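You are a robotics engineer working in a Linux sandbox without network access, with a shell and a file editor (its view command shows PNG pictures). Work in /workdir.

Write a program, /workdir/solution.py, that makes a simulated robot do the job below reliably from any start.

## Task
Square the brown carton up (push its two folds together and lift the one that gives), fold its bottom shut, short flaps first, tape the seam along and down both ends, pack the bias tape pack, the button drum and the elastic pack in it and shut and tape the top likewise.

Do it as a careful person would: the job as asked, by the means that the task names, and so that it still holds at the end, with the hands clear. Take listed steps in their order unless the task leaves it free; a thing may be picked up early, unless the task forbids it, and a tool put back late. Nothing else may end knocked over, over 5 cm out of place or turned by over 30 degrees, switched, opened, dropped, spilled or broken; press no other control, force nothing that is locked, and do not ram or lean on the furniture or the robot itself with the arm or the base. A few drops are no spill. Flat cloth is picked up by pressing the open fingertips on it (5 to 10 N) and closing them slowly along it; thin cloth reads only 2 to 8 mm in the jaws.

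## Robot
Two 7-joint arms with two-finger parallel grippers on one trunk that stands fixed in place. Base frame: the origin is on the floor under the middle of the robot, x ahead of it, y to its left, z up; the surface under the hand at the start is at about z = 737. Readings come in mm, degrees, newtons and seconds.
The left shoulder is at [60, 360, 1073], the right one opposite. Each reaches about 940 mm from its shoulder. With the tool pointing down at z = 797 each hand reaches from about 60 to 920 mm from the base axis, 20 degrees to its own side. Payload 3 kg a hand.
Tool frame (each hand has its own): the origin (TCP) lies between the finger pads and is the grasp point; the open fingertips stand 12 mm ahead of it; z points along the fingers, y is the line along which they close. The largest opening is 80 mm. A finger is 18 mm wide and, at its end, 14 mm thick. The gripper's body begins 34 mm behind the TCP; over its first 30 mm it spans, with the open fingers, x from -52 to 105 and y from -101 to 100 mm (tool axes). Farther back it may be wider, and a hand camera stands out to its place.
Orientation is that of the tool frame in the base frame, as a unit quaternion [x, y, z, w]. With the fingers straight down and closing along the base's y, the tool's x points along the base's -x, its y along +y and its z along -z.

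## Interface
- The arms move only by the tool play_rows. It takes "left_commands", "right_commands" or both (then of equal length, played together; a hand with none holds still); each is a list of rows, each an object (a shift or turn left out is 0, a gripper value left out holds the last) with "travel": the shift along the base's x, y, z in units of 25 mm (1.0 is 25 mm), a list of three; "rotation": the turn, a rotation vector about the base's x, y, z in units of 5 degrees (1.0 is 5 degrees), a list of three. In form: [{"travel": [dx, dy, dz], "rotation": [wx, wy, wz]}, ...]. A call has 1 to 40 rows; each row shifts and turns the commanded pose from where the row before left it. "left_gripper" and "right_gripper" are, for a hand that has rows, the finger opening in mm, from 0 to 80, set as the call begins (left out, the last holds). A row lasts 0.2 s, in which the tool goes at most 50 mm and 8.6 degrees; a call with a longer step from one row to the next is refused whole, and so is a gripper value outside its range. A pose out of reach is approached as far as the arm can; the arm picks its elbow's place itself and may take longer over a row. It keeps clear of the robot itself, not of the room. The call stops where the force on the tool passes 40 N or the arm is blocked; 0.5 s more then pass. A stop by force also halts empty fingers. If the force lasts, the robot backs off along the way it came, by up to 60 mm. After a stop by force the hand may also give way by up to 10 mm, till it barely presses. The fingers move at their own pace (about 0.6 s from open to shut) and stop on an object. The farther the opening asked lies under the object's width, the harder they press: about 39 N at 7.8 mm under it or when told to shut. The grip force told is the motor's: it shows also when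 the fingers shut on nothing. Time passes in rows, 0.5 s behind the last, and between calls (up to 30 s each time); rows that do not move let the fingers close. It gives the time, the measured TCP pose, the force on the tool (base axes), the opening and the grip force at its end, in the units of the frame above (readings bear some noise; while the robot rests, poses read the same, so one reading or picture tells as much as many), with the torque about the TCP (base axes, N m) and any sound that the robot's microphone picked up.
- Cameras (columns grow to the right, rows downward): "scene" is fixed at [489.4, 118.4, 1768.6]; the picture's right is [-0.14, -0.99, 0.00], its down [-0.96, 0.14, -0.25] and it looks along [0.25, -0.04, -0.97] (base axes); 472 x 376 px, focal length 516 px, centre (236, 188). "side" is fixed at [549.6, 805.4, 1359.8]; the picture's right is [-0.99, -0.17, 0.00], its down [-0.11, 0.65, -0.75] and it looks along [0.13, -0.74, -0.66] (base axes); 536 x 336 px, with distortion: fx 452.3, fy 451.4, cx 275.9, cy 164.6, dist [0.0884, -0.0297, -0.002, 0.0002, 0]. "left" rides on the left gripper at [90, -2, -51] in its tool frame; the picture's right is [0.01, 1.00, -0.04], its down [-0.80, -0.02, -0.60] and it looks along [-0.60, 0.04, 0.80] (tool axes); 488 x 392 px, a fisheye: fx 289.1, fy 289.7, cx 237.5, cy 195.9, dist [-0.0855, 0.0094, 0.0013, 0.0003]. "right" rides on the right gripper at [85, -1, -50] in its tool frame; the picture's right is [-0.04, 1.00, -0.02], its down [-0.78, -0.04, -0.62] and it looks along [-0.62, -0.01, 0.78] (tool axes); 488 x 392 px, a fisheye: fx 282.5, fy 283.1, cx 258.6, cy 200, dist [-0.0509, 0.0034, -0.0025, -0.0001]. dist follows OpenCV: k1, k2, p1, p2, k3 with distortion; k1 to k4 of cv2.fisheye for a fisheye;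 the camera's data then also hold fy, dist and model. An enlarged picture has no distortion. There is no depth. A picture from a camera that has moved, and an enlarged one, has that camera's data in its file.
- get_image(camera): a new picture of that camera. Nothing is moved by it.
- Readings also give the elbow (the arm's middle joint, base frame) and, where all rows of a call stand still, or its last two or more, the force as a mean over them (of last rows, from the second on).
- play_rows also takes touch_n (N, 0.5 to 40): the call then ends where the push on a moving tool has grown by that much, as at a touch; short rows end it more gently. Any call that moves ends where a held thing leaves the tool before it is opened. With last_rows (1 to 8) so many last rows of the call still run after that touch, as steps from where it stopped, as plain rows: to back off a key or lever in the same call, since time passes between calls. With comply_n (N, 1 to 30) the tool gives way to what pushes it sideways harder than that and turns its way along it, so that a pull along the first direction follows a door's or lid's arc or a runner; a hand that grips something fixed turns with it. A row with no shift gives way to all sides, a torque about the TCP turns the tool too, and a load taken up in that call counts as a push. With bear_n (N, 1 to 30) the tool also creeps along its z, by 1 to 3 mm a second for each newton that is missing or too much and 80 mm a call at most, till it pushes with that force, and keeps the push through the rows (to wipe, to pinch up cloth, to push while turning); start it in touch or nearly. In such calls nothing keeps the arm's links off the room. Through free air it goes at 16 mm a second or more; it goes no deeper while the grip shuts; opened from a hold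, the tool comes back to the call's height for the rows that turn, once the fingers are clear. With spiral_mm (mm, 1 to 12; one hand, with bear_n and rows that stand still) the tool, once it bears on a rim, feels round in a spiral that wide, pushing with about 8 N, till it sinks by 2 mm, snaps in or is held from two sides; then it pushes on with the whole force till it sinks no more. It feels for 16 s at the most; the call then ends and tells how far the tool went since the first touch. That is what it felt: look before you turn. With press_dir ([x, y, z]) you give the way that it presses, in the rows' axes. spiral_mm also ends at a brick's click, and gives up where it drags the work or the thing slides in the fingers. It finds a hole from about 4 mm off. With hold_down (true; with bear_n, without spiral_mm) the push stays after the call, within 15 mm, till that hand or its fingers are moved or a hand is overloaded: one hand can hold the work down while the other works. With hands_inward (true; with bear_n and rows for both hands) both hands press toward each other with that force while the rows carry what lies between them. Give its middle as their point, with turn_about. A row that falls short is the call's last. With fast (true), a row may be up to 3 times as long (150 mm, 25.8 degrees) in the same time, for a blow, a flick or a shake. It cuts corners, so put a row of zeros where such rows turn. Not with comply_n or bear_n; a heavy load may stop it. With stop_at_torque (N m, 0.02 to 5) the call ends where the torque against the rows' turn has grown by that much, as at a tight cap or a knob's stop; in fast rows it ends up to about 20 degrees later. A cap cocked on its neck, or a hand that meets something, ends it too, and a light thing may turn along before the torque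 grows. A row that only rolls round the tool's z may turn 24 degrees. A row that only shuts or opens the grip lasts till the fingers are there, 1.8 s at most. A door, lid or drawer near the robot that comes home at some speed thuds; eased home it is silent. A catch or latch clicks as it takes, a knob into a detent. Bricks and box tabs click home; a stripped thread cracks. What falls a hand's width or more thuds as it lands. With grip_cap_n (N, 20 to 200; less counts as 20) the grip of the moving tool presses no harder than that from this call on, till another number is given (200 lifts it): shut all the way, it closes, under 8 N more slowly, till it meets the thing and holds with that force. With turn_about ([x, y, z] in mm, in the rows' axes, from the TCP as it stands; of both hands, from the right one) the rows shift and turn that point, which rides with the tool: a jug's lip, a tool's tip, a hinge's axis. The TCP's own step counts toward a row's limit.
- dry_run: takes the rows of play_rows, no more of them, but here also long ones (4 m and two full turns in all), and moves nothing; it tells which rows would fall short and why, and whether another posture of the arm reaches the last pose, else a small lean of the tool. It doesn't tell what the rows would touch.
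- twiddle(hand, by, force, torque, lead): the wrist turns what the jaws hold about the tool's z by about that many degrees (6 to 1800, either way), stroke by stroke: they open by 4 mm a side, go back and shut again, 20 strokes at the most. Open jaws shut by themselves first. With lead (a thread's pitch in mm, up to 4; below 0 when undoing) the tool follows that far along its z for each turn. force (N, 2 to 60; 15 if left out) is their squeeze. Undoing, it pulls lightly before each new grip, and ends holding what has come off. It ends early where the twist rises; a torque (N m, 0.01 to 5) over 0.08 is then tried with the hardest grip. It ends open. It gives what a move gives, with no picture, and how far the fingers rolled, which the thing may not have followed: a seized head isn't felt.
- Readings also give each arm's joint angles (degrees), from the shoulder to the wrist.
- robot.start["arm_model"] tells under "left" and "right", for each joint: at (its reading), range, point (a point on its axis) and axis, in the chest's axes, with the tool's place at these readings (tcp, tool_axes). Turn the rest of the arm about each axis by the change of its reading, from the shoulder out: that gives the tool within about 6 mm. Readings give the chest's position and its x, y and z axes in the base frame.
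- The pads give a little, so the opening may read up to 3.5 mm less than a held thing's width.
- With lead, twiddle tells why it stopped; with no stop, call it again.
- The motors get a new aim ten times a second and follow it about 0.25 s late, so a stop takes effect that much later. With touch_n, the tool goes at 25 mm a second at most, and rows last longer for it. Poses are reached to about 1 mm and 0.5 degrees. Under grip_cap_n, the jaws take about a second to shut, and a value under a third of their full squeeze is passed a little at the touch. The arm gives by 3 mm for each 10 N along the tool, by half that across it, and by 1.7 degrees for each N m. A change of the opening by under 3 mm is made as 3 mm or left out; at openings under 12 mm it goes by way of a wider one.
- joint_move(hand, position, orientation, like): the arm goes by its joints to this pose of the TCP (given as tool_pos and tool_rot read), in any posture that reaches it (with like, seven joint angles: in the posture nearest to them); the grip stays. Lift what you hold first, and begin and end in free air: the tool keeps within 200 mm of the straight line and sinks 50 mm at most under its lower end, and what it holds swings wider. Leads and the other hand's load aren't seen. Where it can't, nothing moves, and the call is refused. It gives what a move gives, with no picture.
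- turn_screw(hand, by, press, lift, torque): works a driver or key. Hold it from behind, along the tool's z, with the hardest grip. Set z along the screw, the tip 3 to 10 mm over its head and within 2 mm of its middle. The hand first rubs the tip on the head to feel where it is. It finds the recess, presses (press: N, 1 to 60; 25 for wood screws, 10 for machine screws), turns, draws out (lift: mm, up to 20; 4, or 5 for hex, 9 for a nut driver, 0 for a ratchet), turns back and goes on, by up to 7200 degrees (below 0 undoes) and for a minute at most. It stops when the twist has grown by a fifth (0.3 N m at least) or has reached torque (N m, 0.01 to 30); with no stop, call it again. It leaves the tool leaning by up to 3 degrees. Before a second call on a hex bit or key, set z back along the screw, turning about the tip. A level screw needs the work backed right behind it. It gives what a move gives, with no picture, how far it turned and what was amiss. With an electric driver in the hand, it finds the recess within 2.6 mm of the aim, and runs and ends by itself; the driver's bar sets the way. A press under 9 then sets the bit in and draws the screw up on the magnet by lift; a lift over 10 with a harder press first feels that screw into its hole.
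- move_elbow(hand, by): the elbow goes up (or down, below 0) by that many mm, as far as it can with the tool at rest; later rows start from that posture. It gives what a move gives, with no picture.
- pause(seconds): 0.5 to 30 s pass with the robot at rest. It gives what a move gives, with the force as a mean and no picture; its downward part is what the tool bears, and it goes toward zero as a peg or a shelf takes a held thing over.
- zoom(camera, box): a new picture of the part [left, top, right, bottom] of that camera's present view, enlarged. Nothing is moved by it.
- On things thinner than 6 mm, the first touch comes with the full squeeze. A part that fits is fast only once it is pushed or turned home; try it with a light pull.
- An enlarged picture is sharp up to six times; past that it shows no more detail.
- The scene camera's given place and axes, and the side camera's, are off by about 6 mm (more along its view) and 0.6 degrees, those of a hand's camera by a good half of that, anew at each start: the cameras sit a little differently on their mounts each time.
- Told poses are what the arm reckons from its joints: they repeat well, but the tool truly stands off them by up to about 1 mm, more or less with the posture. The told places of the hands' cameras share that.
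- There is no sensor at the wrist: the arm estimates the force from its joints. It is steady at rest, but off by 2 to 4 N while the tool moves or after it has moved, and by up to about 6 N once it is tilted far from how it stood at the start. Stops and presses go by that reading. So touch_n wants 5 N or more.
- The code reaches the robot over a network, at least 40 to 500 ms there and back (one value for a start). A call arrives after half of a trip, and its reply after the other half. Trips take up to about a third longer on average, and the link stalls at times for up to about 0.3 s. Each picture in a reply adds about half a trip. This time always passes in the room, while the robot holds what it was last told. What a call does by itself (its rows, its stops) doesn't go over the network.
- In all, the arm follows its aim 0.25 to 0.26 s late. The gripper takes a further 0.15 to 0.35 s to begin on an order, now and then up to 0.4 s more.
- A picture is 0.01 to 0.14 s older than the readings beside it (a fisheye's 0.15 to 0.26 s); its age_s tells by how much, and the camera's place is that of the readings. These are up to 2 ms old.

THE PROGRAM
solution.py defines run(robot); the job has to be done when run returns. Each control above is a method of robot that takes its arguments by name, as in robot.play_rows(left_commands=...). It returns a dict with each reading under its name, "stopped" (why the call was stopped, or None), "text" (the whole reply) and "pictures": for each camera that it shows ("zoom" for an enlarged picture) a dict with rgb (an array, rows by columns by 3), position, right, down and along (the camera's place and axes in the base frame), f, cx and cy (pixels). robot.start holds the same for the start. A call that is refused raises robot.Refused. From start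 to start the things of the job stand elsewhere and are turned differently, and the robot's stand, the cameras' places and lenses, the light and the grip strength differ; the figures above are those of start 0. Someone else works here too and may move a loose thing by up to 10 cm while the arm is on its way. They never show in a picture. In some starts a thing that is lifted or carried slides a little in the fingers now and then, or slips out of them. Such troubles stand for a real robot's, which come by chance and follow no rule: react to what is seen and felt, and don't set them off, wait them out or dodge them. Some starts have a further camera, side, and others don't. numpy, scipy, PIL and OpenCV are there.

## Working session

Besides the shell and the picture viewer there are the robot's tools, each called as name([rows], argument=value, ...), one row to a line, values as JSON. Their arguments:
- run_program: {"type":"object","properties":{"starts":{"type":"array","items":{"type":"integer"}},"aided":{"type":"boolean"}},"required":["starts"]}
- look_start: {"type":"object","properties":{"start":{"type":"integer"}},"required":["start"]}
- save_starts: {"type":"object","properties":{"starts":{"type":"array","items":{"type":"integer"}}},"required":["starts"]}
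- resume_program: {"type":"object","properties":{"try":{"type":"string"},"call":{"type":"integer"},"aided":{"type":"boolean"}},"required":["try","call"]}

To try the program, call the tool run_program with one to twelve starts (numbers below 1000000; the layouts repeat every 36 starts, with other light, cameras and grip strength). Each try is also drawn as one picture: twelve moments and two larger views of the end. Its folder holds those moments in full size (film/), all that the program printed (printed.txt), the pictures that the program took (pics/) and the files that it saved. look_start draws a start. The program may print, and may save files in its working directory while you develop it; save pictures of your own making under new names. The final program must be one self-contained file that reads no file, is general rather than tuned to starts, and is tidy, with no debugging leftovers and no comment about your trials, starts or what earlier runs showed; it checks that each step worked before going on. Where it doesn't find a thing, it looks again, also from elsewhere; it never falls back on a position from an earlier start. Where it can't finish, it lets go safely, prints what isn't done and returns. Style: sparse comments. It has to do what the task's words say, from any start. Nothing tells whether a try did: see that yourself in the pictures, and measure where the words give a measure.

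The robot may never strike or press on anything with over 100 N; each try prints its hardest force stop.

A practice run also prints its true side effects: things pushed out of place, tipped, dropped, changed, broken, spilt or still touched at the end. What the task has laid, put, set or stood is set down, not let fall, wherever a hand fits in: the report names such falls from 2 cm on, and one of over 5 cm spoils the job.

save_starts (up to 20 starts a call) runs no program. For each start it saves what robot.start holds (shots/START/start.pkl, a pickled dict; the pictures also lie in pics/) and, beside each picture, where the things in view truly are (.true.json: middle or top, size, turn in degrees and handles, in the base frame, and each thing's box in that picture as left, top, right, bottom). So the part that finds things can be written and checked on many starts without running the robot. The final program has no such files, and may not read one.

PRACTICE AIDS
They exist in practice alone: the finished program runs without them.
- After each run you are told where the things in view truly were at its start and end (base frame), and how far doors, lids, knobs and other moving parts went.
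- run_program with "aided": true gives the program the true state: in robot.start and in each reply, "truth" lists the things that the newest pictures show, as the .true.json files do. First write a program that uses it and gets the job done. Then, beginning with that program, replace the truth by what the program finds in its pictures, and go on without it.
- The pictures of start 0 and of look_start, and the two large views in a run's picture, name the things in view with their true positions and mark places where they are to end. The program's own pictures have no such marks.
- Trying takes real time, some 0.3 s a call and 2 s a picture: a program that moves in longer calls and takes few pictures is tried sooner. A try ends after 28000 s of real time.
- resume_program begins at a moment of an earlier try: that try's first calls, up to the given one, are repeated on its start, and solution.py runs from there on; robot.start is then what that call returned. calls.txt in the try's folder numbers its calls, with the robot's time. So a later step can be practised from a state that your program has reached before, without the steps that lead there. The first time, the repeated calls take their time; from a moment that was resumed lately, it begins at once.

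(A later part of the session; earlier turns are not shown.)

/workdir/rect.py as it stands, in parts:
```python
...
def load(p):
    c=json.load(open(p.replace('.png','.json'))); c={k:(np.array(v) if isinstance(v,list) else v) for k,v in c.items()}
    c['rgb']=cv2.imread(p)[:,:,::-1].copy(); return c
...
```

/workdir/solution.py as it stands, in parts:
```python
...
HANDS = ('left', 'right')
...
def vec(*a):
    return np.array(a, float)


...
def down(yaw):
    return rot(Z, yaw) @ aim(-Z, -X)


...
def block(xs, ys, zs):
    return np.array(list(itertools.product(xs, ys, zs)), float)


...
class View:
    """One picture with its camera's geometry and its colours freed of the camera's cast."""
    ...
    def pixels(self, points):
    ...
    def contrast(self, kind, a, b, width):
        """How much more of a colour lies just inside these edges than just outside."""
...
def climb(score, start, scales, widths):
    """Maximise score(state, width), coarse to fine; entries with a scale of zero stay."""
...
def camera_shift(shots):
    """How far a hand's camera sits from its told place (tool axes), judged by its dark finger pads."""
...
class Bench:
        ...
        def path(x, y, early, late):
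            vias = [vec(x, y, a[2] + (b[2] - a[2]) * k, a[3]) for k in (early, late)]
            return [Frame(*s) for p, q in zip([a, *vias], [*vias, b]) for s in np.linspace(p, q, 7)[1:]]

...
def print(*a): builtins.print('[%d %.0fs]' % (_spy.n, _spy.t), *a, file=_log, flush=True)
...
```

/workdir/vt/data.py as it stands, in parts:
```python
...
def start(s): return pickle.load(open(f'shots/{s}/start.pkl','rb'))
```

```bash
cd /workdir && cat src/60_tape.py src/65_pack.py src/90_run.py; cat build.py lg.sh mv.sh
```

```text
    def gun_grasp(self):
        """The pose on the gun's handle, leaning where the reach or a neighbour asks for it."""
        gun = self.gun
        cant = 7 if self.bench.room(gun.place(patch(-20, 0, 85, 105))).min() < 6 else 0
        return gun(0, 0, 33), rot(gun.u, cant) @ rot(gun.v, -18) @ down(gun.yaw)

    def fetch_gun(self):
        rig = self.rig
        for n in range(6):
            pose = self.gun_grasp()
            rig.move('left', self.raised(rig.aims['left'], 160), shifted(pose, Z * 130), opening=56)
            found = find_gun([rig.look('left')], self.table)
            if found is None:
                rig.move('left', (self.within_reach('left', self.gun(-150, 60 * (-1)**n, 360)), down(0)))
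                self.gun = find_gun([rig.look('left')], self.table) or find_gun([rig.look('scene')], self.table) or self.gun
                continue
            moved, self.gun = norm(found.origin - self.gun.origin), found
            if moved > 20:
                continue
            pose = self.gun_grasp()
            rig.move('left', shifted(pose, Z * 45), step=25)
            if rig.move('left', pose, step=5, touch_n=12):
                continue
            rig.grip('left', 30)
            rig.nudge('left', self.gun.u * 18, step=4)
            if 17 < rig.grip('left', 0, grip_cap_n=200) < 27:
                self.hold = vec(12, 0, 33), rot(Y, -18) @ down(0)
                rig.nudge('left', Z * 150, step=20)
                return
            rig.grip('left', 56)
        raise Failed('the tape gun could not be picked up')

    def return_gun(self):
        rig, pose = self.rig, shifted(self.gun_grasp(), self.gun.u * 12)
        rig.move('left', shifted(pose, Z * 150), step=35)
        rig.move('left', shifted(pose, Z * 25), step=20)
        rig.move('left', shifted(pose, -Z * 4), step=3, touch_n=9)
        rig.grip('left', 56)
        self.hold = None
        rig.nudge('left', Z * 130, step=25)

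    def roller(self, u, w, steep, v=0, splay=0):
        """The left hand's pose that puts the gun's roller at this place, with the gun pointing down so steeply."""
        ahead = -self.box.u * cos(steep) - Z * sin(steep)
        gun = rot(self.box.u, splay) @ np.column_stack([ahead, np.cross(self.box.v, ahead), self.box.v])
        return self.box(u, v, w) + gun @ (self.hold[0] - GUN_ROLLER), gun @ self.hold[1]

    def roll(self, *places, **options):
        """Lead the roller through these places; gives how often the tape was heard to unwind."""
        before = self.rig.heard.count('rip')
        self.rig.move('left', *(self.roller(*p) for p in places), **options)
        return self.rig.heard.count('rip') - before

    def beside_seam(self, height):
        return touching(self.box(30, -56, 6 + height), Z, aim(self.box.v * sin(35) - Z * cos(35), -self.box.v))

    def tape_near_end(self):
        roll = self.roll
        roll((-160, 45, 88), (-150, -14, 92), (-142, -39, 92), step=20)
        for depth in (112, 106, 100):
            if roll((-depth, -39, 92), step=43, still=2):
                break
            roll((-142, -39, 92), step=20)
        else:
            raise Failed('the tape does not take on the near end')
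        roll((-depth, -2, 92), (-124, 4, 92), (-122, 28, 92), (-107, 28, 94), step=6, still=2)

    def tape_seam(self):
        rig, roll = self.rig, self.roll
        free = rig.force('left')[2]
        for w in range(16, 0, -3):
            roll((-107, w, 94), step=4, still=2)
            if rig.force('left')[2] > free + 7:
                break
        rise = rig.pose('left')[0][2] - rig.aims['left'][0][2]
        print('top', w, rise, rig.force('left')[2] - free)
        self.hold = self.hold[0] - X * (w + rise - 16.5), self.hold[1]
        if not roll((-50, 12, 94), step=6):
            raise Failed('the tape does not take on the seam')
        rig.nudge('right', Z * 25, step=15)
        rig.move('right', self.beside_seam(18))
        rig.move('right', self.beside_seam(-9), step=5)
        if roll((40, 12, 94), (108, 12, 90), step=8, turn=5) < 4:
            raise Failed('the tape does not run along the seam')

    def tape_far_end(self):
        """Push the carton nearer with the roller, so that the gun has room to lie low, and roll down the far end."""
        rig, roll = self.rig, self.roll
        roll((110, 17, 80), (112, 19, 40), (133, 19, 37), (138, -4, 37), (138, -20, 37), step=8, turn=5)
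        rig.move('right', self.beside_seam(18), step=10)
        way = min(self.box.origin[0] - 385, self.bench.inset(self.box.origin) - 65) / self.box.u[0]
        self.box = Frame(*self.box(-way, 0, 0)[:2], *self.box.state[2:])
        rig.both((self.roller(125, -20, 37), self.beside_seam(18)), step=6)
        rig.move('right', self.beside_seam(-10), step=5)
        roll((138, -10, 37), (138, -2, 24), step=10, turn=5, still=1)
        low = np.clip(24 - (rig.arms['left'].high[6] - rig.now['left_joint angles'][6]), 12, 24)
        for depth in (113, 106, 100):
            roll((138, -2, low), (depth, -2, low), (depth, -12, low), step=6, turn=5)
            if roll((depth, -43, low), (138, -43, low), step=5):
                return
        raise Failed('the tape does not take on the far end')

    def tape(self):
        rig, roll = self.rig, self.roll
        rig.move('left', self.raised(shifted(rig.aims['left'], self.box.v * 120), 280))
        rig.swing('left', (self.box.at(self.table)(0, 215, 240), down(self.box.yaw - 90)))
        self.box = fit_box([rig.look('left')], self.box, self.table)[0] or self.box
        rig.move('left', (self.box.at(self.table)(110, 290, 350), down(10)))
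        self.fetch_gun()
        level = 70, max(self.table + 230 - self.box.origin[2], 115), 118, 430, 90
        roll(level, step=25, turn=6)
        self.hold = vec(12, 0, 33), rot(Y, -17) @ down(0)
        roll((20, -55, 90, 225), step=25, turn=6)
        roll((20, -55, 90, 109), step=10)
        roll((20, -55, 90, 125), (-40, 45, 90, 125), step=20)
        rig.heard = ''
        self.tape_near_end()
        self.tape_seam()
        self.tape_far_end()
        roll((175, -50, 45), (240, -50, 85), step=12, turn=6)
        print('heard', rig.heard.count('rip'), rig.heard.count('snap'))
        rig.nudge('right', Z * 30, step=15)
        rig.move('right', self.raised(shifted(rig.aims['right'], -self.box.v * 150)))
        roll((240, 50, 90), (200, 50, 90, 200), (240, *level[1:]), step=30, turn=6)
        self.return_gun()
        self.lift_hands()
    def see_goods(self, name, views, near=None):
        spot = spot_goods(views, name, self.table, near)
        found = None if spot is None else fit_goods(views[-1:], name, spot)
        if found:
            self.goods[name] = found
        return found

    def goods_grasp(self, name):
        """The best pose that the right arm can take on one of the goods, its opening and its lean."""
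        (foot, size), shape = self.goods[name], GOODS[name][1]
        length, width, height = np.ptp(shape, axis=0) * size
        others = np.vstack([f.place(patch(*np.sort(GOODS[n][1], 0)[[0, -1], :2].T.ravel()) * (k if len(GOODS[n][1]) == 8 else 0.85))
                            for n, (f, k) in self.goods.items() if n != name] + [-1000 * X])
        opening, away = min(width + 20, 80), unit((foot.origin - self.tape_at.origin) * Y)
        yaws = [(a + b, b) for a in (0, 180) for b in (0, -12, 12, -24, 24)] if length > width + 5 else [(a, 0) for a in range(0, 360, 15)]
        choices = []
        for (yaw, twist), lean, cant in itertools.product(yaws, (PACK_LEAN, 20, 33), (0, -8, 8)):
            at = Frame(*foot.origin[:2], foot.yaw + yaw, foot.origin[2])
            point = foot(cos(yaw - twist) * (length - width) * 0.72 * (twist == 0), 0, height + 1 - lean / 8)
            turn = rot(at.u, cant) @ aim(at.u * sin(lean) - Z * cos(lean), at.u)
            near = abs((others - point) @ at.axes)
            tight = np.clip(np.minimum(20 - near[:, 0], opening / 2 + 20 - near[:, 1]), 0, 15).max()
            low = abs(at.v @ away) * (8 - cant * np.sign(at.v @ away))
            cost = 8 * tight + 3 * low + abs(cant) + 2 * abs(twist) + 8 * (lean - PACK_LEAN) - 6 * at.u[0]
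            choices.append((cost, (point, turn), min(opening + abs(twist) / 2, 80), lean))
        for _, pose, opening, lean in sorted(choices, key=lambda c: c[0]):
            if self.rig.arms['right'].posture(pose)[1] > 9:
                return pose, opening, lean
        raise Failed(f'the {name} is out of reach')

    def veer(self, pose, **options):
        """Take the right hand, pointing down, to a pose the way round that its wrist allows."""
        (a, start), (b, end) = self.rig.aims['right'], pose
        first, last = (70 + wrap(np.degrees(np.arctan2(-r[1, 0], -r[0, 0])) - 70) for r in (start, end))
        halfway = [((a + b) / 2, down((first + last) / 2))] if abs(last - first) > 120 else []
        self.rig.move('right', *halfway, pose, **options)

    def pick(self, name):
        """Grip one of the goods and lift it; gives the hand's lean and where the hand is on it."""
        rig = self.rig
        for _ in range(4):
            before = self.goods[name][0].origin
            pose, opening, _ = self.goods_grasp(name)
            self.veer(self.raised(pose, 240), opening=opening)
            rig.move('right', shifted(pose, Z * 105))
            if not self.see_goods(name, [rig.look('right')], before):
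                raise Failed(f'the {name} is no longer there')
            fine, opening, lean = self.goods_grasp(name)
            if norm(self.goods[name][0].origin - before) < 20:
                break
        self.veer(shifted(fine, Z * 90), opening=opening)
        rig.move('right', shifted(fine, Z * 32), step=20, still=1)
        if rig.move('right', fine, step=4, touch_n=9) and rig.pose('right')[0][2] > fine[0][2] + 4:
            raise Failed(f'the hand met something above the {name}')
        (foot, size), at = self.goods[name], rig.pose('right')[0]
        if abs(rig.grip('right', 0, grip_cap_n=20) + 1.5 - np.ptp(GOODS[name][1][:, 1]) * size) > 8:
            rig.grip('right', opening)
            raise Failed(f'the fingers missed the {name}')
        rig.move('right', self.raised(rig.aims['right'], 250), step=25)
        return lean, norm((at - foot.origin)[:2]), at[2] - foot.origin[2]

    def set_down(self, pose, above):
        """Lower what the right hand holds from this far above a pose until it stands, and let go."""
        rig = self.rig
        self.veer(self.raised(pose, 250), step=35)
        if rig.width('right') < 15:
            raise Slipped('the hand is empty')
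        rig.move('right', shifted(pose, Z * above), step=25, still=1)
        rig.move('right', shifted(pose, -Z * 3), step=5, touch_n=8)
        if rig.pose('right')[0][2] > pose[0][2] + 17:
            raise Failed('the hand met something on its way down')
        rig.grip('right', rig.width('right') + 14)
        rig.move('right', self.raised(rig.aims['right'], 230), step=20)

    def pack(self, name):
        rig = self.rig
        self.veer((vec(430, -250, self.table + 350), down(25)))
        views = [rig.look('right')]
        self.goods = {}
        for other in list(GOODS)[list(GOODS).index(name):]:
            self.see_goods(other, views)
        lean, ahead, height = self.pick(name)
        v, floor = PLACES[name]
        box = self.box.at(self.table)
        self.set_down((box(0, max(v + ahead, -6), floor + height), aim(box.v * sin(lean) - Z * cos(lean), box.v)), 185 - floor)
        self.see_box(self.box, 0)
def run(robot):
    job = Job(robot)
    steps = job.steps()
    for i, (_, step) in enumerate(steps):
        try:
            step()
        except (Failed, robot.Refused) as trouble:
            print(f'Stopped: {trouble}. Not done: ' + '; '.join(name for name, _ in steps[i:]))
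            job.let_go()
            return
    print('The carton is packed and taped.')
#!/usr/bin/env python3
"""build.py final | build.py dev [last] [run_dir step] [extra.py]"""
import sys,glob,py_compile,os,time
src='\n\n\n'.join(open(f).read().strip('\n') for f in sorted(glob.glob('/workdir/src/*.py')))+'\n'
src=src.replace('\n\n\n    def ','\n\n    def ')
a=sys.argv[1:]
if a[0]=='dev':
    ex=[x for x in a if x.endswith('.py')]; a=[x for x in a if x not in ex]
    last=int(a[1]) if len(a)>1 else 99; res=''
    if len(a)>2:
        f=glob.glob(f'/workdir/runs/{a[2]}*/state_{a[3]}_*.txt')[0]; res=open(f).read(); print('resume',f)
    src+=f"\nLAST={last}\nSPLIT={os.environ.get('SPLIT','').split()!r}\nLETGO={os.environ.get('LETGO',0)}\nRESUME={res!r}\nTRACE={os.environ.get('TRACE','fit_flat fit_tube fit_box find_gun fit_goods fit_gun_in_hand see_tape').split()!r}\n"+open('/workdir/dev.py').read()+''.join(open(x).read() for x in ex)
open('/workdir/solution.py','w').write(src); py_compile.compile('/workdir/solution.py',doraise=True); print(time.ctime())
#!/bin/bash
# lg.sh [run-prefix] : logs of the last batch
p=${1:-$(ls runs | tail -1 | cut -c1-3)}
for d in runs/$p*; do echo "## $d"; grep -v "${X:-^$}" $d/log.txt | grep "${G:-.}" | cut -c1-${W:-190} | tail -${N:-60}; done; date
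#!/bin/bash
# mv.sh run from to [fields]
awk -v a=$2 -v b=$3 '$1>=a && $1<=b' runs/$1*/moves.txt | grep -v get_image | cut -d'#' -f${4:-1} | sed -E 's/-0([] ,])/0\1/g; s/ [BT]\[([01?] ?){4}\]//g; s/ B\[(90 ?|\? ?){4}\]//g' | cut -c1-${W:-200}
```

```bash
cd /workdir && cat dev.py; cat vt/shifts.py vt/data.py; ls vt exp; cat ed.py
```

```text
# ---- development wrapper ----
import builtins, pickle, base64, zlib, sys, traceback, time
np.set_printoptions(precision=1, suppress=True, linewidth=200)
_log = open('log.txt', 'w'); _moves = open('moves.txt', 'w')
def _g(v, p='%.0f'): return ','.join(p % x for x in v)
class Spy:
    def __init__(s, robot, n=0):
        s.r = robot; s.start = robot.start; s.Refused = robot.Refused; s.n = n; s.T = {}; s.t = 0; s.take(robot.start); s.rig = None
    def take(s, r):
        s.fresh = set(); s.t = r.get('time_s', s.t)
        for t in r.get('truth') or []: s.T[t['name']] = t; s.fresh.add(t['name'])
    def ang(s, n):
        n = 'brown carton ' + n
        return '%.0f' % s.T[n]['now'] if n in s.fresh else '?'
    def truth(s):
        if not s.fresh: return ''
        o = 'W%s B[%s] T[%s]' % (s.ang('left wall') if s.ang('left wall') != '?' else s.ang('right wall'), *[' '.join(s.ang('%s %s flap' % (a, e)) for a in ('left', 'right', 'front', 'back')) for e in ('bottom', 'top')])
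        c = s.T['brown carton'] if 'brown carton' in s.fresh else None
        if c:
            a = c['yaw']
            if c['tilt'] < 30: o += ' flat %s y%.0f t%.0f' % (_g(vec(*c['centre']) + 75 * vec(cos(a), sin(a), 0)), a, c['tilt'])
            elif 'brown carton back wall' in s.fresh: o += ' box %s y%.0f t%.0f' % (_g((vec(*c['centre']) + s.T['brown carton back wall']['centre']) / 2), a, c['tilt'])
            else: o += ' front %s y%.0f t%.0f' % (_g(c['centre']), a, c['tilt'])
        return o
    def things(s):
        return ' | '.join('%s %s y%.0f t%.0f' % (n.split()[-2], _g(s.T[n]['centre']), s.T[n]['yaw'], s.T[n]['tilt']) for n in ('red tape gun', *GOODS) if n in s.fresh)
    def inhand(s, r):
        if 'red tape gun' not in s.fresh or not 15 < r['left_grip_width'] < 40: return ''
        g = s.T['red tape gun']; P = vec(*r['left_tool_pos']); R = Rotation.from_quat(r['left_tool_rot']).as_matrix()
        c, h = (vec(*g['centre']) - P) @ R, (vec(*g['handles'][0]) - P) @ R
        return 'c%s h%s piv%.0f pry%.0f M%s' % (_g(c), _g(h), np.degrees(np.arctan2((c - h)[2], -(c - h)[0])), np.degrees(np.arcsin(unit(c - h)[1])), _g(vec(*r['left_ft_torque']) @ R * 100))
    def __getattr__(s, name):
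        def call(**k):
            f = sys._getframe(1)
            while f and not (isinstance(f.f_locals.get('self'), Job) and f.f_code.co_name not in ('insist', 'travel')): f = f.f_back
            where = f.f_code.co_name if f else ''
            try: r = getattr(s.r, name)(**k)
            except s.Refused as e:
                print('REFUSED', where, name, e); raise
            s.n += 1; s.take(r)
            if 'left_tool_pos' in r:
                hs = ' '.join('%s %s F%s w%.0f' % (h[0].upper(), _g(r[h + '_tool_pos']), _g(r[h + '_wrist_force']), r[h + '_grip_width']) for h in HANDS)
                extra = ' | '.join(l for l in r['text'].split('\n') if not l.startswith(('left_', 'right_', 'left joints', 'right joints', 'time_s', 'chest', 'stops so far', 'hardest', 'truth')))
                extra = extra.replace('the force on the tool changed by as much as was asked', 'touch').split('; the commanded')[0].split('(the readings')[0]
                if name != 'pause': builtins.print(s.n, where, hs, s.truth(), extra, '#', *[_g(r[h + '_joint angles']) for h in HANDS], '#', s.things(), '#', s.inhand(r), file=_moves, flush=True)
                if extra and name != 'pause' and not extra.rstrip().endswith(('touch', 'rip', 'snap')) and 'mean' not in extra: print('>>', where, extra)
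            else: builtins.print(s.n, where, name, k.get('camera'), file=_moves, flush=True)
            return {k: v for k, v in r.items() if k != 'truth'}
        return call
def print(*a): builtins.print('[%d %.0fs]' % (_spy.n, _spy.t), *a, file=_log, flush=True)
def _show(x):
    if isinstance(x, Frame): return '(%s)' % _g(x.state, '%.1f')
    if isinstance(x, (tuple, list)): return ' '.join(map(_show, x))
    if isinstance(x, float): return '%.2f' % x
    return str(x).replace('\n', '')
def _trace(name):
    f = globals()[name]
    def g(*a, **k):
        r = f(*a, **k); print('  ', name, *[x for x in a if isinstance(x, str)], _show(r), '~', _spy.things() if 'g' in name.split('_')[1][0] else _spy.truth()); return r
    globals()[name] = g
for _n in TRACE:
    if _n in globals(): _trace(_n)
_go = Rig.go
def _split(self, left=(), right=(), **k):
    f = sys._getframe(1)
    while f and f.f_code.co_name not in SPLIT: f = f.f_back
    n = max(len(left), len(right))
    if not f or n < 2: return _go(self, left, right, **k)
    for i in range(n):
        if _go(self, *[[p[min(i, len(p) - 1)]] if p else () for p in (left, right)], **k): return True
        k.pop('opening', None)
    return False
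Rig.go = _split
def _pack(x):
    if isinstance(x, (Frame, Bench, Arm, Rig, Job)): return ('@' + type(x).__name__, {k: _pack(v) for k, v in x.__dict__.items() if k not in ('robot', 'now')})
    if isinstance(x, dict): return {k: _pack(v) for k, v in x.items()}
    if isinstance(x, (list, tuple)): return type(x)(_pack(v) for v in x)
    if isinstance(x, View): return None
    if isinstance(x, np.ndarray) and x.size > 9999: return x.round().astype(np.float32)
    return x
def _unpack(x):
    if isinstance(x, tuple) and len(x) == 2 and isinstance(x[0], str) and x[0][:1] == '@':
        o = object.__new__(globals()[x[0][1:]]); o.__dict__.update(_unpack(x[1])); return o
    if isinstance(x, dict): return {k: _unpack(v) for k, v in x.items()}
    if isinstance(x, (list, tuple)): return type(x)(_unpack(v) for v in x)
    return x
def run(robot):
    global _spy
    if RESUME:
        first, n, state = pickle.loads(zlib.decompress(base64.b64decode(RESUME)))
        _spy = Spy(robot, n); old = _unpack(state); now = robot.start if 'left_tool_pos' in robot.start else _spy.pause(seconds=0.5)
        init = Rig.__init__; Rig.__init__ = lambda s, r: None; job = Job(_spy); job.__dict__.update(old.__dict__); job.rig.robot = _spy; job.rig.now = now
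        for h in HANDS:
            if norm(job.rig.aims[h][0] - job.rig.pose(h)[0]) > 12: print('DIVERGED', h, job.rig.aims[h][0], job.rig.pose(h)[0]); job.rig.aims[h] = job.rig.pose(h)
    else:
        first = 0; _spy = Spy(robot); job = Job(_spy)
    t0 = time.time()
    for i, (name, step) in list(enumerate(job.steps()))[first:LAST]:
        try: step()
        except Exception as e:
            print('FAILED', i, name, repr(e), _spy.truth(), ' < '.join('%s:%d' % (f.name, f.lineno) for f in traceback.extract_tb(e.__traceback__)[:0:-1]))
            for c in ('scene', 'left', 'right'): _spy.get_image(camera=c)
            if LETGO: job.let_go()
            return
        print('done', i, name, _spy.truth(), _show([job.lay_at, job.fold_at, job.tape_at]) if i == 0 else '')
        open('state_%d_%d.txt' % (i + 1, _spy.n), 'w').write(base64.b64encode(zlib.compress(pickle.dumps((i + 1, _spy.n, _pack(job))))).decode())
    try:
        if 'extra' in globals(): extra(job)
    except Exception: print(traceback.format_exc()[-400:])
    print('END real %.0f s' % (time.time() - t0))
import glob,pickle,zlib,base64,numpy as np,sys
np.set_printoptions(precision=1,suppress=True)
for f in sorted(glob.glob('runs/%s*/state_1_*.txt'%sys.argv[1])):
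    j=pickle.loads(zlib.decompress(base64.b64decode(open(f).read())))[2][1]; r=j['rig'][1]; print(f[5:17],r['shifts'],{k:(np.round(v[0],2).tolist(),round(float(v[1]),2)) for k,v in r['tones'].items()} if len(sys.argv)>2 else '')
import sys,json,glob,pickle,numpy as np,cv2
sys.path.insert(0,'/workdir')
from rect import load,proj,rect,hcat,vcat
def truth(s):
    T={}
    for f in glob.glob(f'shots/{s%36}/pics/*.true.json'):
        for t in json.load(open(f))['things']: T[t['name']]=t
    i=T['brown carton inside']; z=i['top'][2]-79
    a=np.radians(i['yaw']); ux=np.array([np.cos(a),np.sin(a),0]); uy=np.array([-ux[1],ux[0],0])
    T['flat']=(np.array([*i['top'][:2],z])+44.5*uy+75*ux,ux,uy,i['yaw']); T['z']=z
    return T
def start(s): return pickle.load(open(f'shots/{s}/start.pkl','rb'))
exp:
e1.py
e10.py
e11.py
e12.py
e13.py
e14.py
e15.py
e16.py
e17.py
e18.py
e19.py
e2.py
e20.py
e21.py
e22.py
e23.py
e24.py
e25.py
e3.py
e4.py
e5.py
e6.py
e7.py
e8.py
e9.py
g1.py
g2.py
g3.py
gst.py
s1.py
t0.py
t1.py
t2.py
t3.py
t4.py
t5.py
t6.py
t7.py

vt:
bench.py
col.py
col2.py
data.py
flat.py
gun.py
items.py
lay.py
pads.npy
pads.py
pads2.py
plan.py
shifts.py
show.py
def sub(f,a,b):
    f='/workdir/src/'+f+'.py' if '.' not in f else f
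    s=open(f).read(); assert s.count(a)==1,(f,a,s.count(a)); open(f,'w').write(s.replace(a,b))
def fn(f,name,new):
    """replace a whole def (method or function)"""
    import re
    f='/workdir/src/'+f+'.py'; s=open(f).read()
    m=re.search(r'^( *)def '+name+r'\(.*\n(?:(?:\1 +.*)?\n)*',s+'\n',re.M); assert m,name
    old=m.group(0); tail=old[len(old.rstrip('\n')):]
    open(f,'w').write(((s+'\n')[:m.start()]+(new.strip('\n')+tail if new else '')+(s+'\n')[m.end():]).rstrip('\n')+'\n')
```

```bash
cd /workdir && ls runs | tail -8; ls runs/072_start37* | head -40; ls runs/072_start37*/film; nproc; free -g
```

```text
066_start43
067_start43
068_start43
069_start43
070_start43
071_start43
072_start37
072_start43
calls.txt
film
film.png
log.txt
moves.txt
pics
printed.txt
solution.py
state_10_193.txt
state_11_214.txt
state_12_236.txt
state_13_258.txt
state_1_10.txt
state_2_24.txt
state_3_45.txt
state_4_58.txt
state_5_80.txt
state_6_88.txt
state_7_132.txt
state_8_158.txt
state_9_172.txt
00_0s.png
01_18s.png
02_60s.png
03_91s.png
04_120s.png
05_155s.png
06_206s.png
07_255s.png
08_325s.png
09_404s.png
10_526s.png
11_599s.png
2
               total        used        free      shared  buff/cache   available
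Mem:               3           0           3           0           0           3
Swap:              0           0           0
```

```bash
cd /workdir && ls runs | sed 's/_start/ /' | awk '{a[$2]=a[$2]" "$1} END{for(k in a) print k":"a[k]}' | sort -n | cut -c1-150; ls runs/072_start43/pics | grep png | tr '\n' ' '; head -30 runs/072_start43/moves.txt | cut -c1-90; cat rect.py | head -20
```

```text
0: 002 004 005 006 007 008 009 010 011 012 013 014 015 016 017 018 019 020 021 022 023 024 025 026 027 028 029 030 031 032 033 044
36: 034
37: 034 035 036 037 038 039 040 041 042 043 044 045 046 047 048 049 050 051 052 053 054 055 056 057 058 059 060 061 062 063 064 066 072
38: 034 035 044
39: 034 044 052 065
40: 034
41: 034 035
42: 034
43: 034 066 067 068 069 070 071 072
44: 034
45: 034
46: 034
47: 034
48: 048 052
49: 048 052
50: 048
73: 051
109: 051
000_left.png 000_right.png 000_scene.png 000_side.png 003_left.png 004_right.png 005_scene.png 008_left.png 009_right.png 010_scene.png 014_left.png 015_right.png 026_left.png 027_right.png 055_left.png 056_right.png 072_left.png 073_right.png 116_left.png 120_left.png 171_left.png 172_right.png 191_left.png 192_right.png 207_left.png 208_right.png 211_right.png 215_right.png 220_scene.png 221_left.png 222_right.png 1 overview L 431,520,1120 F-1,1,-0 w80 R 430,-330,1120 F1,0,0 w80 W? B[? ? ? ?] T[? ? ? ?]
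3 overview get_image left
4 overview get_image right
5 overview get_image scene
6 overview L 430,521,1120 F0,0,-0 w80 R 430,-330,1120 F1,0,-0 w80 W? B[? ? ? ?] T[? ? ? ?]
8 overview get_image left
9 overview get_image right
10 overview get_image scene
11 watch L 693,340,910 F-0,1,-1 w80 R 693,-0,911 F0,1,-2 w80 W2 B[0 -0 0 0] T[0 ? 0 0] fla
13 watch get_image left
14 watch get_image right
15 drag L 730,288,778 F-2,-1,0 w0 R 664,57,778 F-1,0,0 w0 W2 B[0 -0 0 0] T[0 -0 0 0] flat 
16 feel L 729,288,759 F-1,1,1 w0 R 664,57,778 F-0,0,0 w0 W2 B[0 -0 0 0] T[0 -0 0 0] flat 6
17 feel L 730,288,760 F-1,1,0 w0 R 664,57,761 F0,1,2 w0 W2 B[0 -0 0 0] T[0 -0 0 0] flat 69
18 drag L 730,288,759 F-3,2,5 w0 R 664,57,761 F-2,-1,9 w0 W2 B[0 -0 0 0] T[0 -0 0 0] flat 
19 drag L 486,182,759 F2,5,7 w0 R 486,-59,761 F2,3,9 w0 W2 B[0 0 0 -0] T[0 -0 0 0] flat 49
20 lift_hands L 485,181,847 F-0,-0,-1 w0 R 484,-60,847 F1,1,0 w0 W2 B[0 0 0 -0] T[0 -0 0 0
21 watch L 485,231,907 F0,1,-0 w0 R 484,-110,906 F-0,3,0 w0 W2 B[0 0 0 -0] T[0 -0 0 0] fla
23 watch get_image left
24 watch get_image right
25 open_tube L 485,271,767 F-0,2,1 w40 R 494,-143,767 F0,1,0 w40 W2 B[0 0 0 -0] T[0 -0 0 0
26 feel L 486,272,749 F-1,-1,2 w40 R 494,-143,768 F1,1,-0 w40 W2 B[0 0 0 -0] T[0 -0 0 0] f
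27 open_tube L 486,271,750 F-1,-0,-0 w40 R 495,-142,750 F-0,2,1 w40 W2 B[0 0 0 -0] T[0 -0 
28 open_tube L 486,257,750 F0,23,1 w40 R 495,-130,753 F-1,-20,0 w40 W2 B[0 0 0 -0] T[0 -0 
29 open_tube L 486,258,750 F0,25,1 w40 R 495,-123,795 F-0,-20,3 w40 W19 B[0 0 0 -0] T[0 -0
30 open_tube L 486,261,750 F1,12,0 w40 R 494,-120,795 F1,-14,2 w40 W19 B[0 0 0 -0] T[0 -0 
31 open_tube L 486,260,750 F1,8,-1 w40 R 494,-88,854 F-0,-6,3 w40 W45 B[0 0 0 -0] T[0 -0 0
32 open_tube L 486,264,754 F1,5,-1 w40 R 493,-87,853 F1,-2,0 w40 W47 B[0 0 0 0] T[0 -0 0 0
33 open_tube L 486,264,754 F1,2,0 w40 R 495,-150,862 F2,0,-0 w40 W23 B[0 0 0 0] T[0 -0 0 0
34 open_tube L 486,264,754 F0,2,0 w40 R 493,-87,846 F0,0,1 w80 W23 B[0 0 0 0] T[0 -0 0 0] 
import json,numpy as np,cv2
def load(p):
    c=json.load(open(p.replace('.png','.json'))); c={k:(np.array(v) if isinstance(v,list) else v) for k,v in c.items()}
    c['rgb']=cv2.imread(p)[:,:,::-1].copy(); return c
def proj(c,P):
    d=P-c['position']; x,y,z=d@c['right'],d@c['down'],d@c['along']
    if c.get('model')=='fisheye':
        r=np.hypot(x,y)+1e-9; t=np.arctan2(r,z); k=c['dist']; td=t*(1+k[0]*t**2+k[1]*t**4+k[2]*t**6+k[3]*t**8)
        return np.stack([c['cx']+c['f']*td*x/r,c['cy']+c['fy']*td*y/r],-1)
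    return np.stack([c['cx']+c['f']*x/z,c['cy']+c['f']*y/z],-1)
def rect(c,O,U,Vv,ur,vr,s=3,g=10,lab=20):
    u=np.arange(ur[0],ur[1],1/s); v=np.arange(vr[1],vr[0],-1/s)
    uu,vv=np.meshgrid(u,v); P=np.array(O)+uu[...,None]*np.array(U)+vv[...,None]*np.array(Vv)
    m=proj(c,P).astype(np.float32); im=cv2.remap(c['rgb'],m[...,0],m[...,1],cv2.INTER_CUBIC)[:,:,::-1].copy()
    ov=im.copy()
    if g:
      for a in range(int(np.ceil(ur[0]/g))*g,int(ur[1]),g):
        x=int((a-ur[0])*s); cv2.line(ov,(x,0),(x,im.shape[0]),(255,255,0),1)
      for a in range(int(np.ceil(vr[0]/g))*g,int(vr[1]),g):
        y=int((vr[1]-a)*s); cv2.line(ov,(0,y),(im.shape[1],y),(255,255,0),1)
```

```bash
cd /workdir && ./build.py final && cat > vt/sh2.py <<'E'
import sys,glob,time; sys.path.insert(0,'/workdir')
from solution import *
from rect import load
np.set_printoptions(precision=1,suppress=True)
for r in ['072_start43','072_start37','065_start39','052_start48','052_start49','048_start50','051_start73','051_start109','044_start38','044_start0']:
    d='runs/'+r
    for h in HANDS:
        fs=sorted(glob.glob(f'{d}/pics/*_{h}.png'))
        if len(fs)<5: continue
        import pickle,os
        s=r.split('start')[1]
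        if not os.path.exists(f'shots/{s}/start.pkl'): print('no',s); break
        st=pickle.load(open(f'shots/{s}/start.pkl','rb'))
        pos=vec(*st[h+'_tool_pos']); turn=Rotation.from_quat(st[h+'_tool_rot']).as_matrix()
        p0=st['pictures'][h]
        vs=[]
        for f in fs[:5]:
            p=dict(p0); p['rgb']=load(f)['rgb']; vs.append(View(p))
        sh=[(v,pos,turn,w) for v,w in zip(vs,(80,80,80,80,0))]
        t=time.time()
        a=camera_shift(sh[:2]); b=camera_shift([sh[0],sh[1],sh[3]]); c=camera_shift([sh[0],sh[1],sh[3],sh[4]]); e=camera_shift([sh[4]])
        vs[0].maps['dark']=np.min([vs[i].maps['dark'] for i in (0,1,3)],0); m=camera_shift(sh[:1])
        print(r,h[0],a,b,c,'closed',e,'min',m,'%.1f'%(time.time()-t))
E
python3 vt/sh2.py; ls shots | tr '\n' ' '
```

```text
Mon Jan  4 13:41:37 2027
no 43
no 37
no 48
no 49
no 50
0 1 10 11 12 13 14 15 16 17 18 19 2 20 21 22 23 24 25 26 27 28 29 3 30 31 32 33 34 35 4 5 6 7 8 9 
```

```bash
cd /workdir && cat runs/072_start43/pics/000_right.json | tr -d ' \n' | cut -c1-600; echo; head -3 runs/072_start43/calls.txt | cut -c1-300; for r in runs/0[3-7]*; do n=$(ls $r/pics 2>/dev/null| grep -c '_right.png'); f=$(ls $r/pics | grep -c '^00[34]_right.png'); [ $n -ge 4 ] && [ $f -ge 1 ] && echo -n "$r:$n "; done
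```

```text
{"position":[442.4,-183.5,1119.6],"right":[0.0414,0.9991,0.0107],"down":[0.7756,-0.039,0.6301],"along":[0.6299,-0.0178,-0.7765],"f":284.3,"cx":242.8,"cy":191.6,"fy":284.9,"dist":[-0.0609,0.0081,-0.0046,0.0005],"model":"fisheye","age_s":0.194}

1 2.9 s play_rows
2 4.0 s pause
3 4.1 s get_image
runs/034_start37:6 runs/034_start40:6 runs/034_start44:6 runs/034_start45:6 runs/035_start37:10 runs/035_start38:11 runs/035_start41:9 runs/036_start37:9 runs/048_start50:4 runs/052_start37:7 runs/052_start39:7 runs/052_start49:7 runs/066_start37:18 runs/066_start43:18 runs/072_start37:20 runs/072_start43:13 ls: cannot access 'runs/045_start37/pics': No such file or directory
ls: cannot access 'runs/047_start37/pics': No such file or directory
ls: cannot access 'runs/056_start37/pics': No such file or directory
ls: cannot access 'runs/057_start37/pics': No such file or directory
ls: cannot access 'runs/059_start37/pics': No such file or directory
ls: cannot access 'runs/060_start37/pics': No such file or directory
ls: cannot access 'runs/063_start37/pics': No such file or directory
```

```bash
cd /workdir && cat > vt/sh2.py <<'E'
import sys,glob,time; sys.path.insert(0,'/workdir')
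from solution import *
from rect import load
np.set_printoptions(precision=1,suppress=True)
for r in ['072_start43','072_start37','052_start39','052_start49','048_start50']:
    d='runs/'+r
    for h,pos,turn in (('left',vec(430,520,1120),down(-25)),('right',vec(430,-330,1120),down(25))):
        fs=sorted(glob.glob(f'{d}/pics/*_{h}.png'))
        p0=load(fs[2]); vs=[]
        for f in fs[:5]:
            p=dict(p0); p['rgb']=load(f)['rgb']; vs.append(View(p))
        sh=[(v,pos,turn,w) for v,w in zip(vs,(80,80,80,80,0))]
        t=time.time()
        a=camera_shift(sh[:2]); b=camera_shift([sh[0],sh[1],sh[3]]); c=camera_shift(sh[:2]+sh[3:]); e=camera_shift([sh[-1]])
        vs[0].maps['dark']=np.min([vs[i].maps['dark'] for i in (0,1,3)],0); m=camera_shift(sh[:1])
        print(r,h[0],a,b,c,'closed',e,'min',m,'%.1f'%(time.time()-t))
E
python3 vt/sh2.py
```

```text
072_start43 l [-0.6 -0.7 -2. ] [-0.6 -0.6 -2.2] [-0.5 -0.7 -2.1] closed [ 14.9   0.1 -13.3] min [-0.3 -0.6 -2.1] 0.2
072_start43 r [ 5.7  2.  -2.7] [ 5.9  2.  -3. ] [ 5.9  2.  -2.9] closed [ 20.4   3.  -14. ] min [ 5.9  2.  -2.9] 0.3
072_start37 l [ 1.3 -3.  -0.2] [ 1.3 -3.  -0.2] [ 1.4 -3.  -0.2] closed [ 16.4  -4.5 -10.8] min [ 1.3 -3.   0.1] 0.2
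072_start37 r [2.1 1.7 2. ] [2.2 1.6 1.9] [2.1 1.6 2. ] closed [15.1  1.2 -6.6] min [2.2 1.6 2.1] 0.3
052_start39 l [ 0.9 -3.9  0.6] [ 0.8 -3.8  0.9] [-5.5  0.4  5.3] closed [ 7.5  0.4 -4.1] min [ 1.1 -3.9  0.7] 0.3
052_start39 r [-5.6  0.5  1.6] [ 0.1 -3.  -3. ] [-5.5  0.5  1.5] closed [ 7.1  1.3 -8.4] min [-0.1 -2.8 -2.7] 0.3
052_start49 l [-5.9  1.4  5.7] [-5.8  1.4  5.8] [-5.8  1.4  5.8] closed [ 7.1  0.7 -3.7] min [ 0.8 -3.5  0.9] 0.3
052_start49 r [ 2.9 -1.   2.3] [ 2.9 -0.9  2.3] [ 3.  -0.9  2.3] closed [15.6 -1.6 -6.9] min [ 2.9 -1.   2.5] 0.3
048_start50 l [ 5.3 -0.  -5.6] [ 5.3 -0.  -5.6] [ 5.4 -0.  -5.5] closed [ 21.5   0.7 -17.2] min [ 31.8   0.7 -21.5] 0.3
048_start50 r [ 1.4  3.2 -1.8] [ 1.3  3.2 -1.7] [ 1.3  3.2 -1.7] closed [ 1.2  3.1 -1.5] min [ 1.3  3.2 -1.5] 0.2
```

```bash
cd /workdir && cat > vt/sh3.py <<'E'
import sys,glob,time; sys.path.insert(0,'/workdir')
from solution import *
from rect import load
np.set_printoptions(precision=1,suppress=True)
def lines_(shift,pos,turn,opening):
    lines = [vec((8.3, 1.5, 11), (8.3, 9.3, 11), (8.3, 9.3, -4.1), (-5, 9.3, -4.1)) + Y * opening / 2]
    lines.append(lines[0][::-1] * vec(1, -1, 1))
    return (np.array(lines) - shift) @ turn.T + pos
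tiles=[]
for r in ['072_start43','072_start37','052_start39','052_start49','048_start50']+['034_start%d'%i for i in (36,38,40,41,42,44,45,46,47)]:
    d='runs/'+r
    for h,pos,turn in (('left',vec(430,520,1120),down(-25)),('right',vec(430,-330,1120),down(25))):
        fs=sorted(glob.glob(f'{d}/pics/*_{h}.png'))
        p0=load(fs[1]); vs=[]
        for f in fs[:2]:
            p=dict(p0); p['rgb']=load(f)['rgb']; vs.append(View(p))
        def score(shift,width):
            L=lines_(shift,pos,turn,80)
            return sum(v.contrast('dark', L[:, :-1].reshape(-1, 3), L[:, 1:].reshape(-1, 3), width) for v in vs)/2
        steps = range(-9, 10, 3)
        res=[climb(score, max(block([x], steps, steps), key=lambda s: score(s, 3)), (2, 1, 1), (3, 1.5)) for x in (-8,-4,0,4,8)]
        print(r,h[0],*['%s%.2f'%x for x in res])
        if r in ('072_start43','052_start39','052_start49'):
          im=cv2.resize(p['rgb'][:,:,::-1],None,fx=2,fy=2)
          for (s,q),col in ((max(res,key=lambda x:x[1]),(0,255,0)),(min(res,key=lambda x:x[1]),(0,0,255))):
            for l in lines_(s,pos,turn,80):
                cv2.polylines(im,[np.int32(np.array(vs[0].pixels(l)).T*2)],False,col,1)
          tiles.append(im[380:640,130:880])
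cv2.imwrite('m.png',np.vstack([np.hstack(tiles[i:i+2]) for i in (0,2,4)]))
E
python3 vt/sh3.py
```

```text
072_start43 l [-7.5 -6.   4.3]0.27 [ 0.9 -0.7 -2.2]0.60 [ 0.9 -0.7 -2.2]0.60 [ 0.9 -0.7 -2.2]0.60 [ 1.1 -0.8 -2.3]0.59
072_start43 r [-8.7  9.3  9. ]0.30 [ 5.7  1.9 -2.7]0.56 [ 5.7  1.9 -2.7]0.56 [ 5.7  1.9 -2.7]0.56 [ 5.8  2.  -2.7]0.56
072_start37 l [ 1.3 -3.  -0.2]0.69 [ 1.3 -3.  -0.2]0.69 [ 1.3 -3.  -0.2]0.69 [ 1.3 -3.  -0.2]0.69 [ 1.3 -3.  -0.2]0.69
072_start37 r [2.1 1.7 2. ]0.71 [2.2 1.7 2. ]0.71 [2.1 1.6 2. ]0.71 [2.1 1.7 2. ]0.71 [ 8.3  5.2 -1.9]0.46
052_start39 l [-5.6  0.4  5.4]0.61 [-5.6  0.4  5.4]0.61 [ 0.9 -3.9  0.7]0.42 [ 0.9 -3.9  0.7]0.42 [ 17.8  16.2 -12. ]0.32
052_start39 r [-5.7  0.5  1.5]0.58 [-5.6  0.5  1.5]0.58 [-5.6  0.5  1.5]0.58 [ 4.7 -6.  -1. ]0.31 [ 16.6 -13.3 -16.1]0.33
052_start49 l [-5.9  1.4  5.8]0.63 [-5.9  1.4  5.8]0.63 [-5.8  1.4  5.7]0.63 [-5.9  1.4  5.8]0.63 [  9.4 -10.1  -5.4]0.29
052_start49 r [-6.8  5.3  9.9]0.29 [ 3.  -1.1  2.3]0.68 [ 2.9 -1.1  2.3]0.68 [ 3.  -1.1  2.3]0.68 [ 9.7  2.8 -2.6]0.48
048_start50 l [ 5.3 -0.  -5.7]0.65 [ 5.3  0.  -5.7]0.65 [ 5.2 -0.  -5.6]0.65 [ 5.3 -0.  -5.7]0.65 [ 5.2  0.  -5.6]0.65
048_start50 r [ 1.4  3.1 -1.8]0.64 [ 1.4  3.2 -1.8]0.64 [ 1.4  3.2 -1.8]0.64 [ 1.4  3.2 -1.8]0.64 [ 1.4  3.1 -1.8]0.64
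034_start36 l [-1.4 -0.3  1.7]0.62 [-1.4 -0.3  1.7]0.62 [-1.5 -0.3  1.7]0.62 [-1.4 -0.3  1.7]0.61 [ 5.3 -4.2 -2.7]0.42
034_start36 r [-1.1 -2.6  0.7]0.65 [-1.2 -2.7  0.9]0.65 [-1.2 -2.7  0.9]0.65 [ 5.2  1.1 -4.1]0.49 [ 5.2  1.1 -4.1]0.49
034_start38 l [-8.9  6.  10.1]0.29 [ 3.8 -1.4  1.3]0.61 [ 3.8 -1.4  1.3]0.61 [ 3.8 -1.4  1.3]0.61 [ 3.8 -1.4  1.2]0.61
034_start38 r [-6.2  8.6  8. ]0.30 [-2.8 -2.5  4.9]0.27 [ 4.6  1.6 -0.3]0.68 [ 4.6  1.5 -0.3]0.68 [ 4.7  1.5 -0.3]0.68
034_start40 l [ 2.5  1.5 -0.7]0.75 [ 2.5  1.4 -0.8]0.75 [ 2.4  1.5 -0.7]0.75 [ 2.4  1.5 -0.7]0.75 [ 2.5  1.5 -0.7]0.75
034_start40 r [ 2.6 -2.2  1.3]0.71 [ 2.6 -2.2  1.3]0.71 [ 2.6 -2.2  1.3]0.71 [ 2.6 -2.2  1.3]0.71 [ 2.6 -2.2  1.3]0.71
034_start41 l [-3.6  0.9  3.1]0.54 [-3.6  0.9  3.1]0.54 [-3.6  0.9  3.1]0.54 [-3.6  0.9  3.1]0.54 [-3.6  0.9  3.1]0.54
034_start41 r [-10.6   4.4   9.9]0.32 [ 0.2 -1.5  2.1]0.58 [ 0.2 -1.4  2.1]0.58 [ 0.2 -1.4  2.2]0.58 [ 0.2 -1.5  2.1]0.58
034_start42 l [-4.2 -1.2  4.2]0.65 [-4.2 -1.2  4.2]0.65 [-4.1 -1.2  4.2]0.65 [-4.2 -1.2  4.2]0.65 [-4.2 -1.2  4.2]0.65
034_start42 r [2.7 2.4 3.2]0.69 [2.7 2.4 3.3]0.69 [2.7 2.4 3.2]0.69 [2.6 2.4 3.3]0.69 [2.6 2.4 3.3]0.69
034_start44 l [-4.  -0.7  0.4]0.66 [-4.  -0.7  0.5]0.66 [-4.  -0.7  0.5]0.66 [-4.  -0.7  0.4]0.66 [-4.  -0.7  0.4]0.66
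034_start44 r [2.8 2.8 4. ]0.69 [3.  2.7 4. ]0.71 [3.  2.7 4. ]0.71 [3.  2.7 4. ]0.71 [2.9 2.8 4. ]0.70
034_start45 l [-6.7  4.6  4.7]0.70 [-6.7  4.6  4.7]0.70 [-1.5  1.4  0.9]0.44 [-6.7  4.6  4.7]0.70 [11.1 -5.9 -9. ]0.30
034_start45 r [0.7 1.8 3.8]0.67 [0.7 1.8 3.8]0.67 [0.7 1.8 3.8]0.67 [0.7 1.8 3.8]0.67 [0.8 1.8 3.7]0.67
034_start46 l [ 0.5  1.8 -1.2]0.69 [ 0.6  1.8 -1.3]0.69 [ 0.5  1.8 -1.2]0.69 [ 0.5  1.8 -1.2]0.69 [ 0.5  1.8 -1.2]0.69
034_start46 r [-9.1  9.1  9.3]0.30 [ 3.1  1.6 -0. ]0.64 [3.1 1.6 0. ]0.64 [ 3.1  1.6 -0. ]0.64 [3.1 1.6 0. ]0.64
034_start47 l [-8.3 -3.   3.5]0.25 [ 0.2  3.1 -3.5]0.54 [ 0.2  3.1 -3.5]0.54 [ 0.2  3.1 -3.5]0.54 [ 7.3 -0.6 -9.1]0.38
034_start47 r [ 1.1 -3.4  0.3]0.66 [ 1.1 -3.3  0.3]0.66 [ 1.1 -3.3  0.3]0.66 [ 1.1 -3.3  0.3]0.66 [ 8.5  1.2 -4.5]0.48
```

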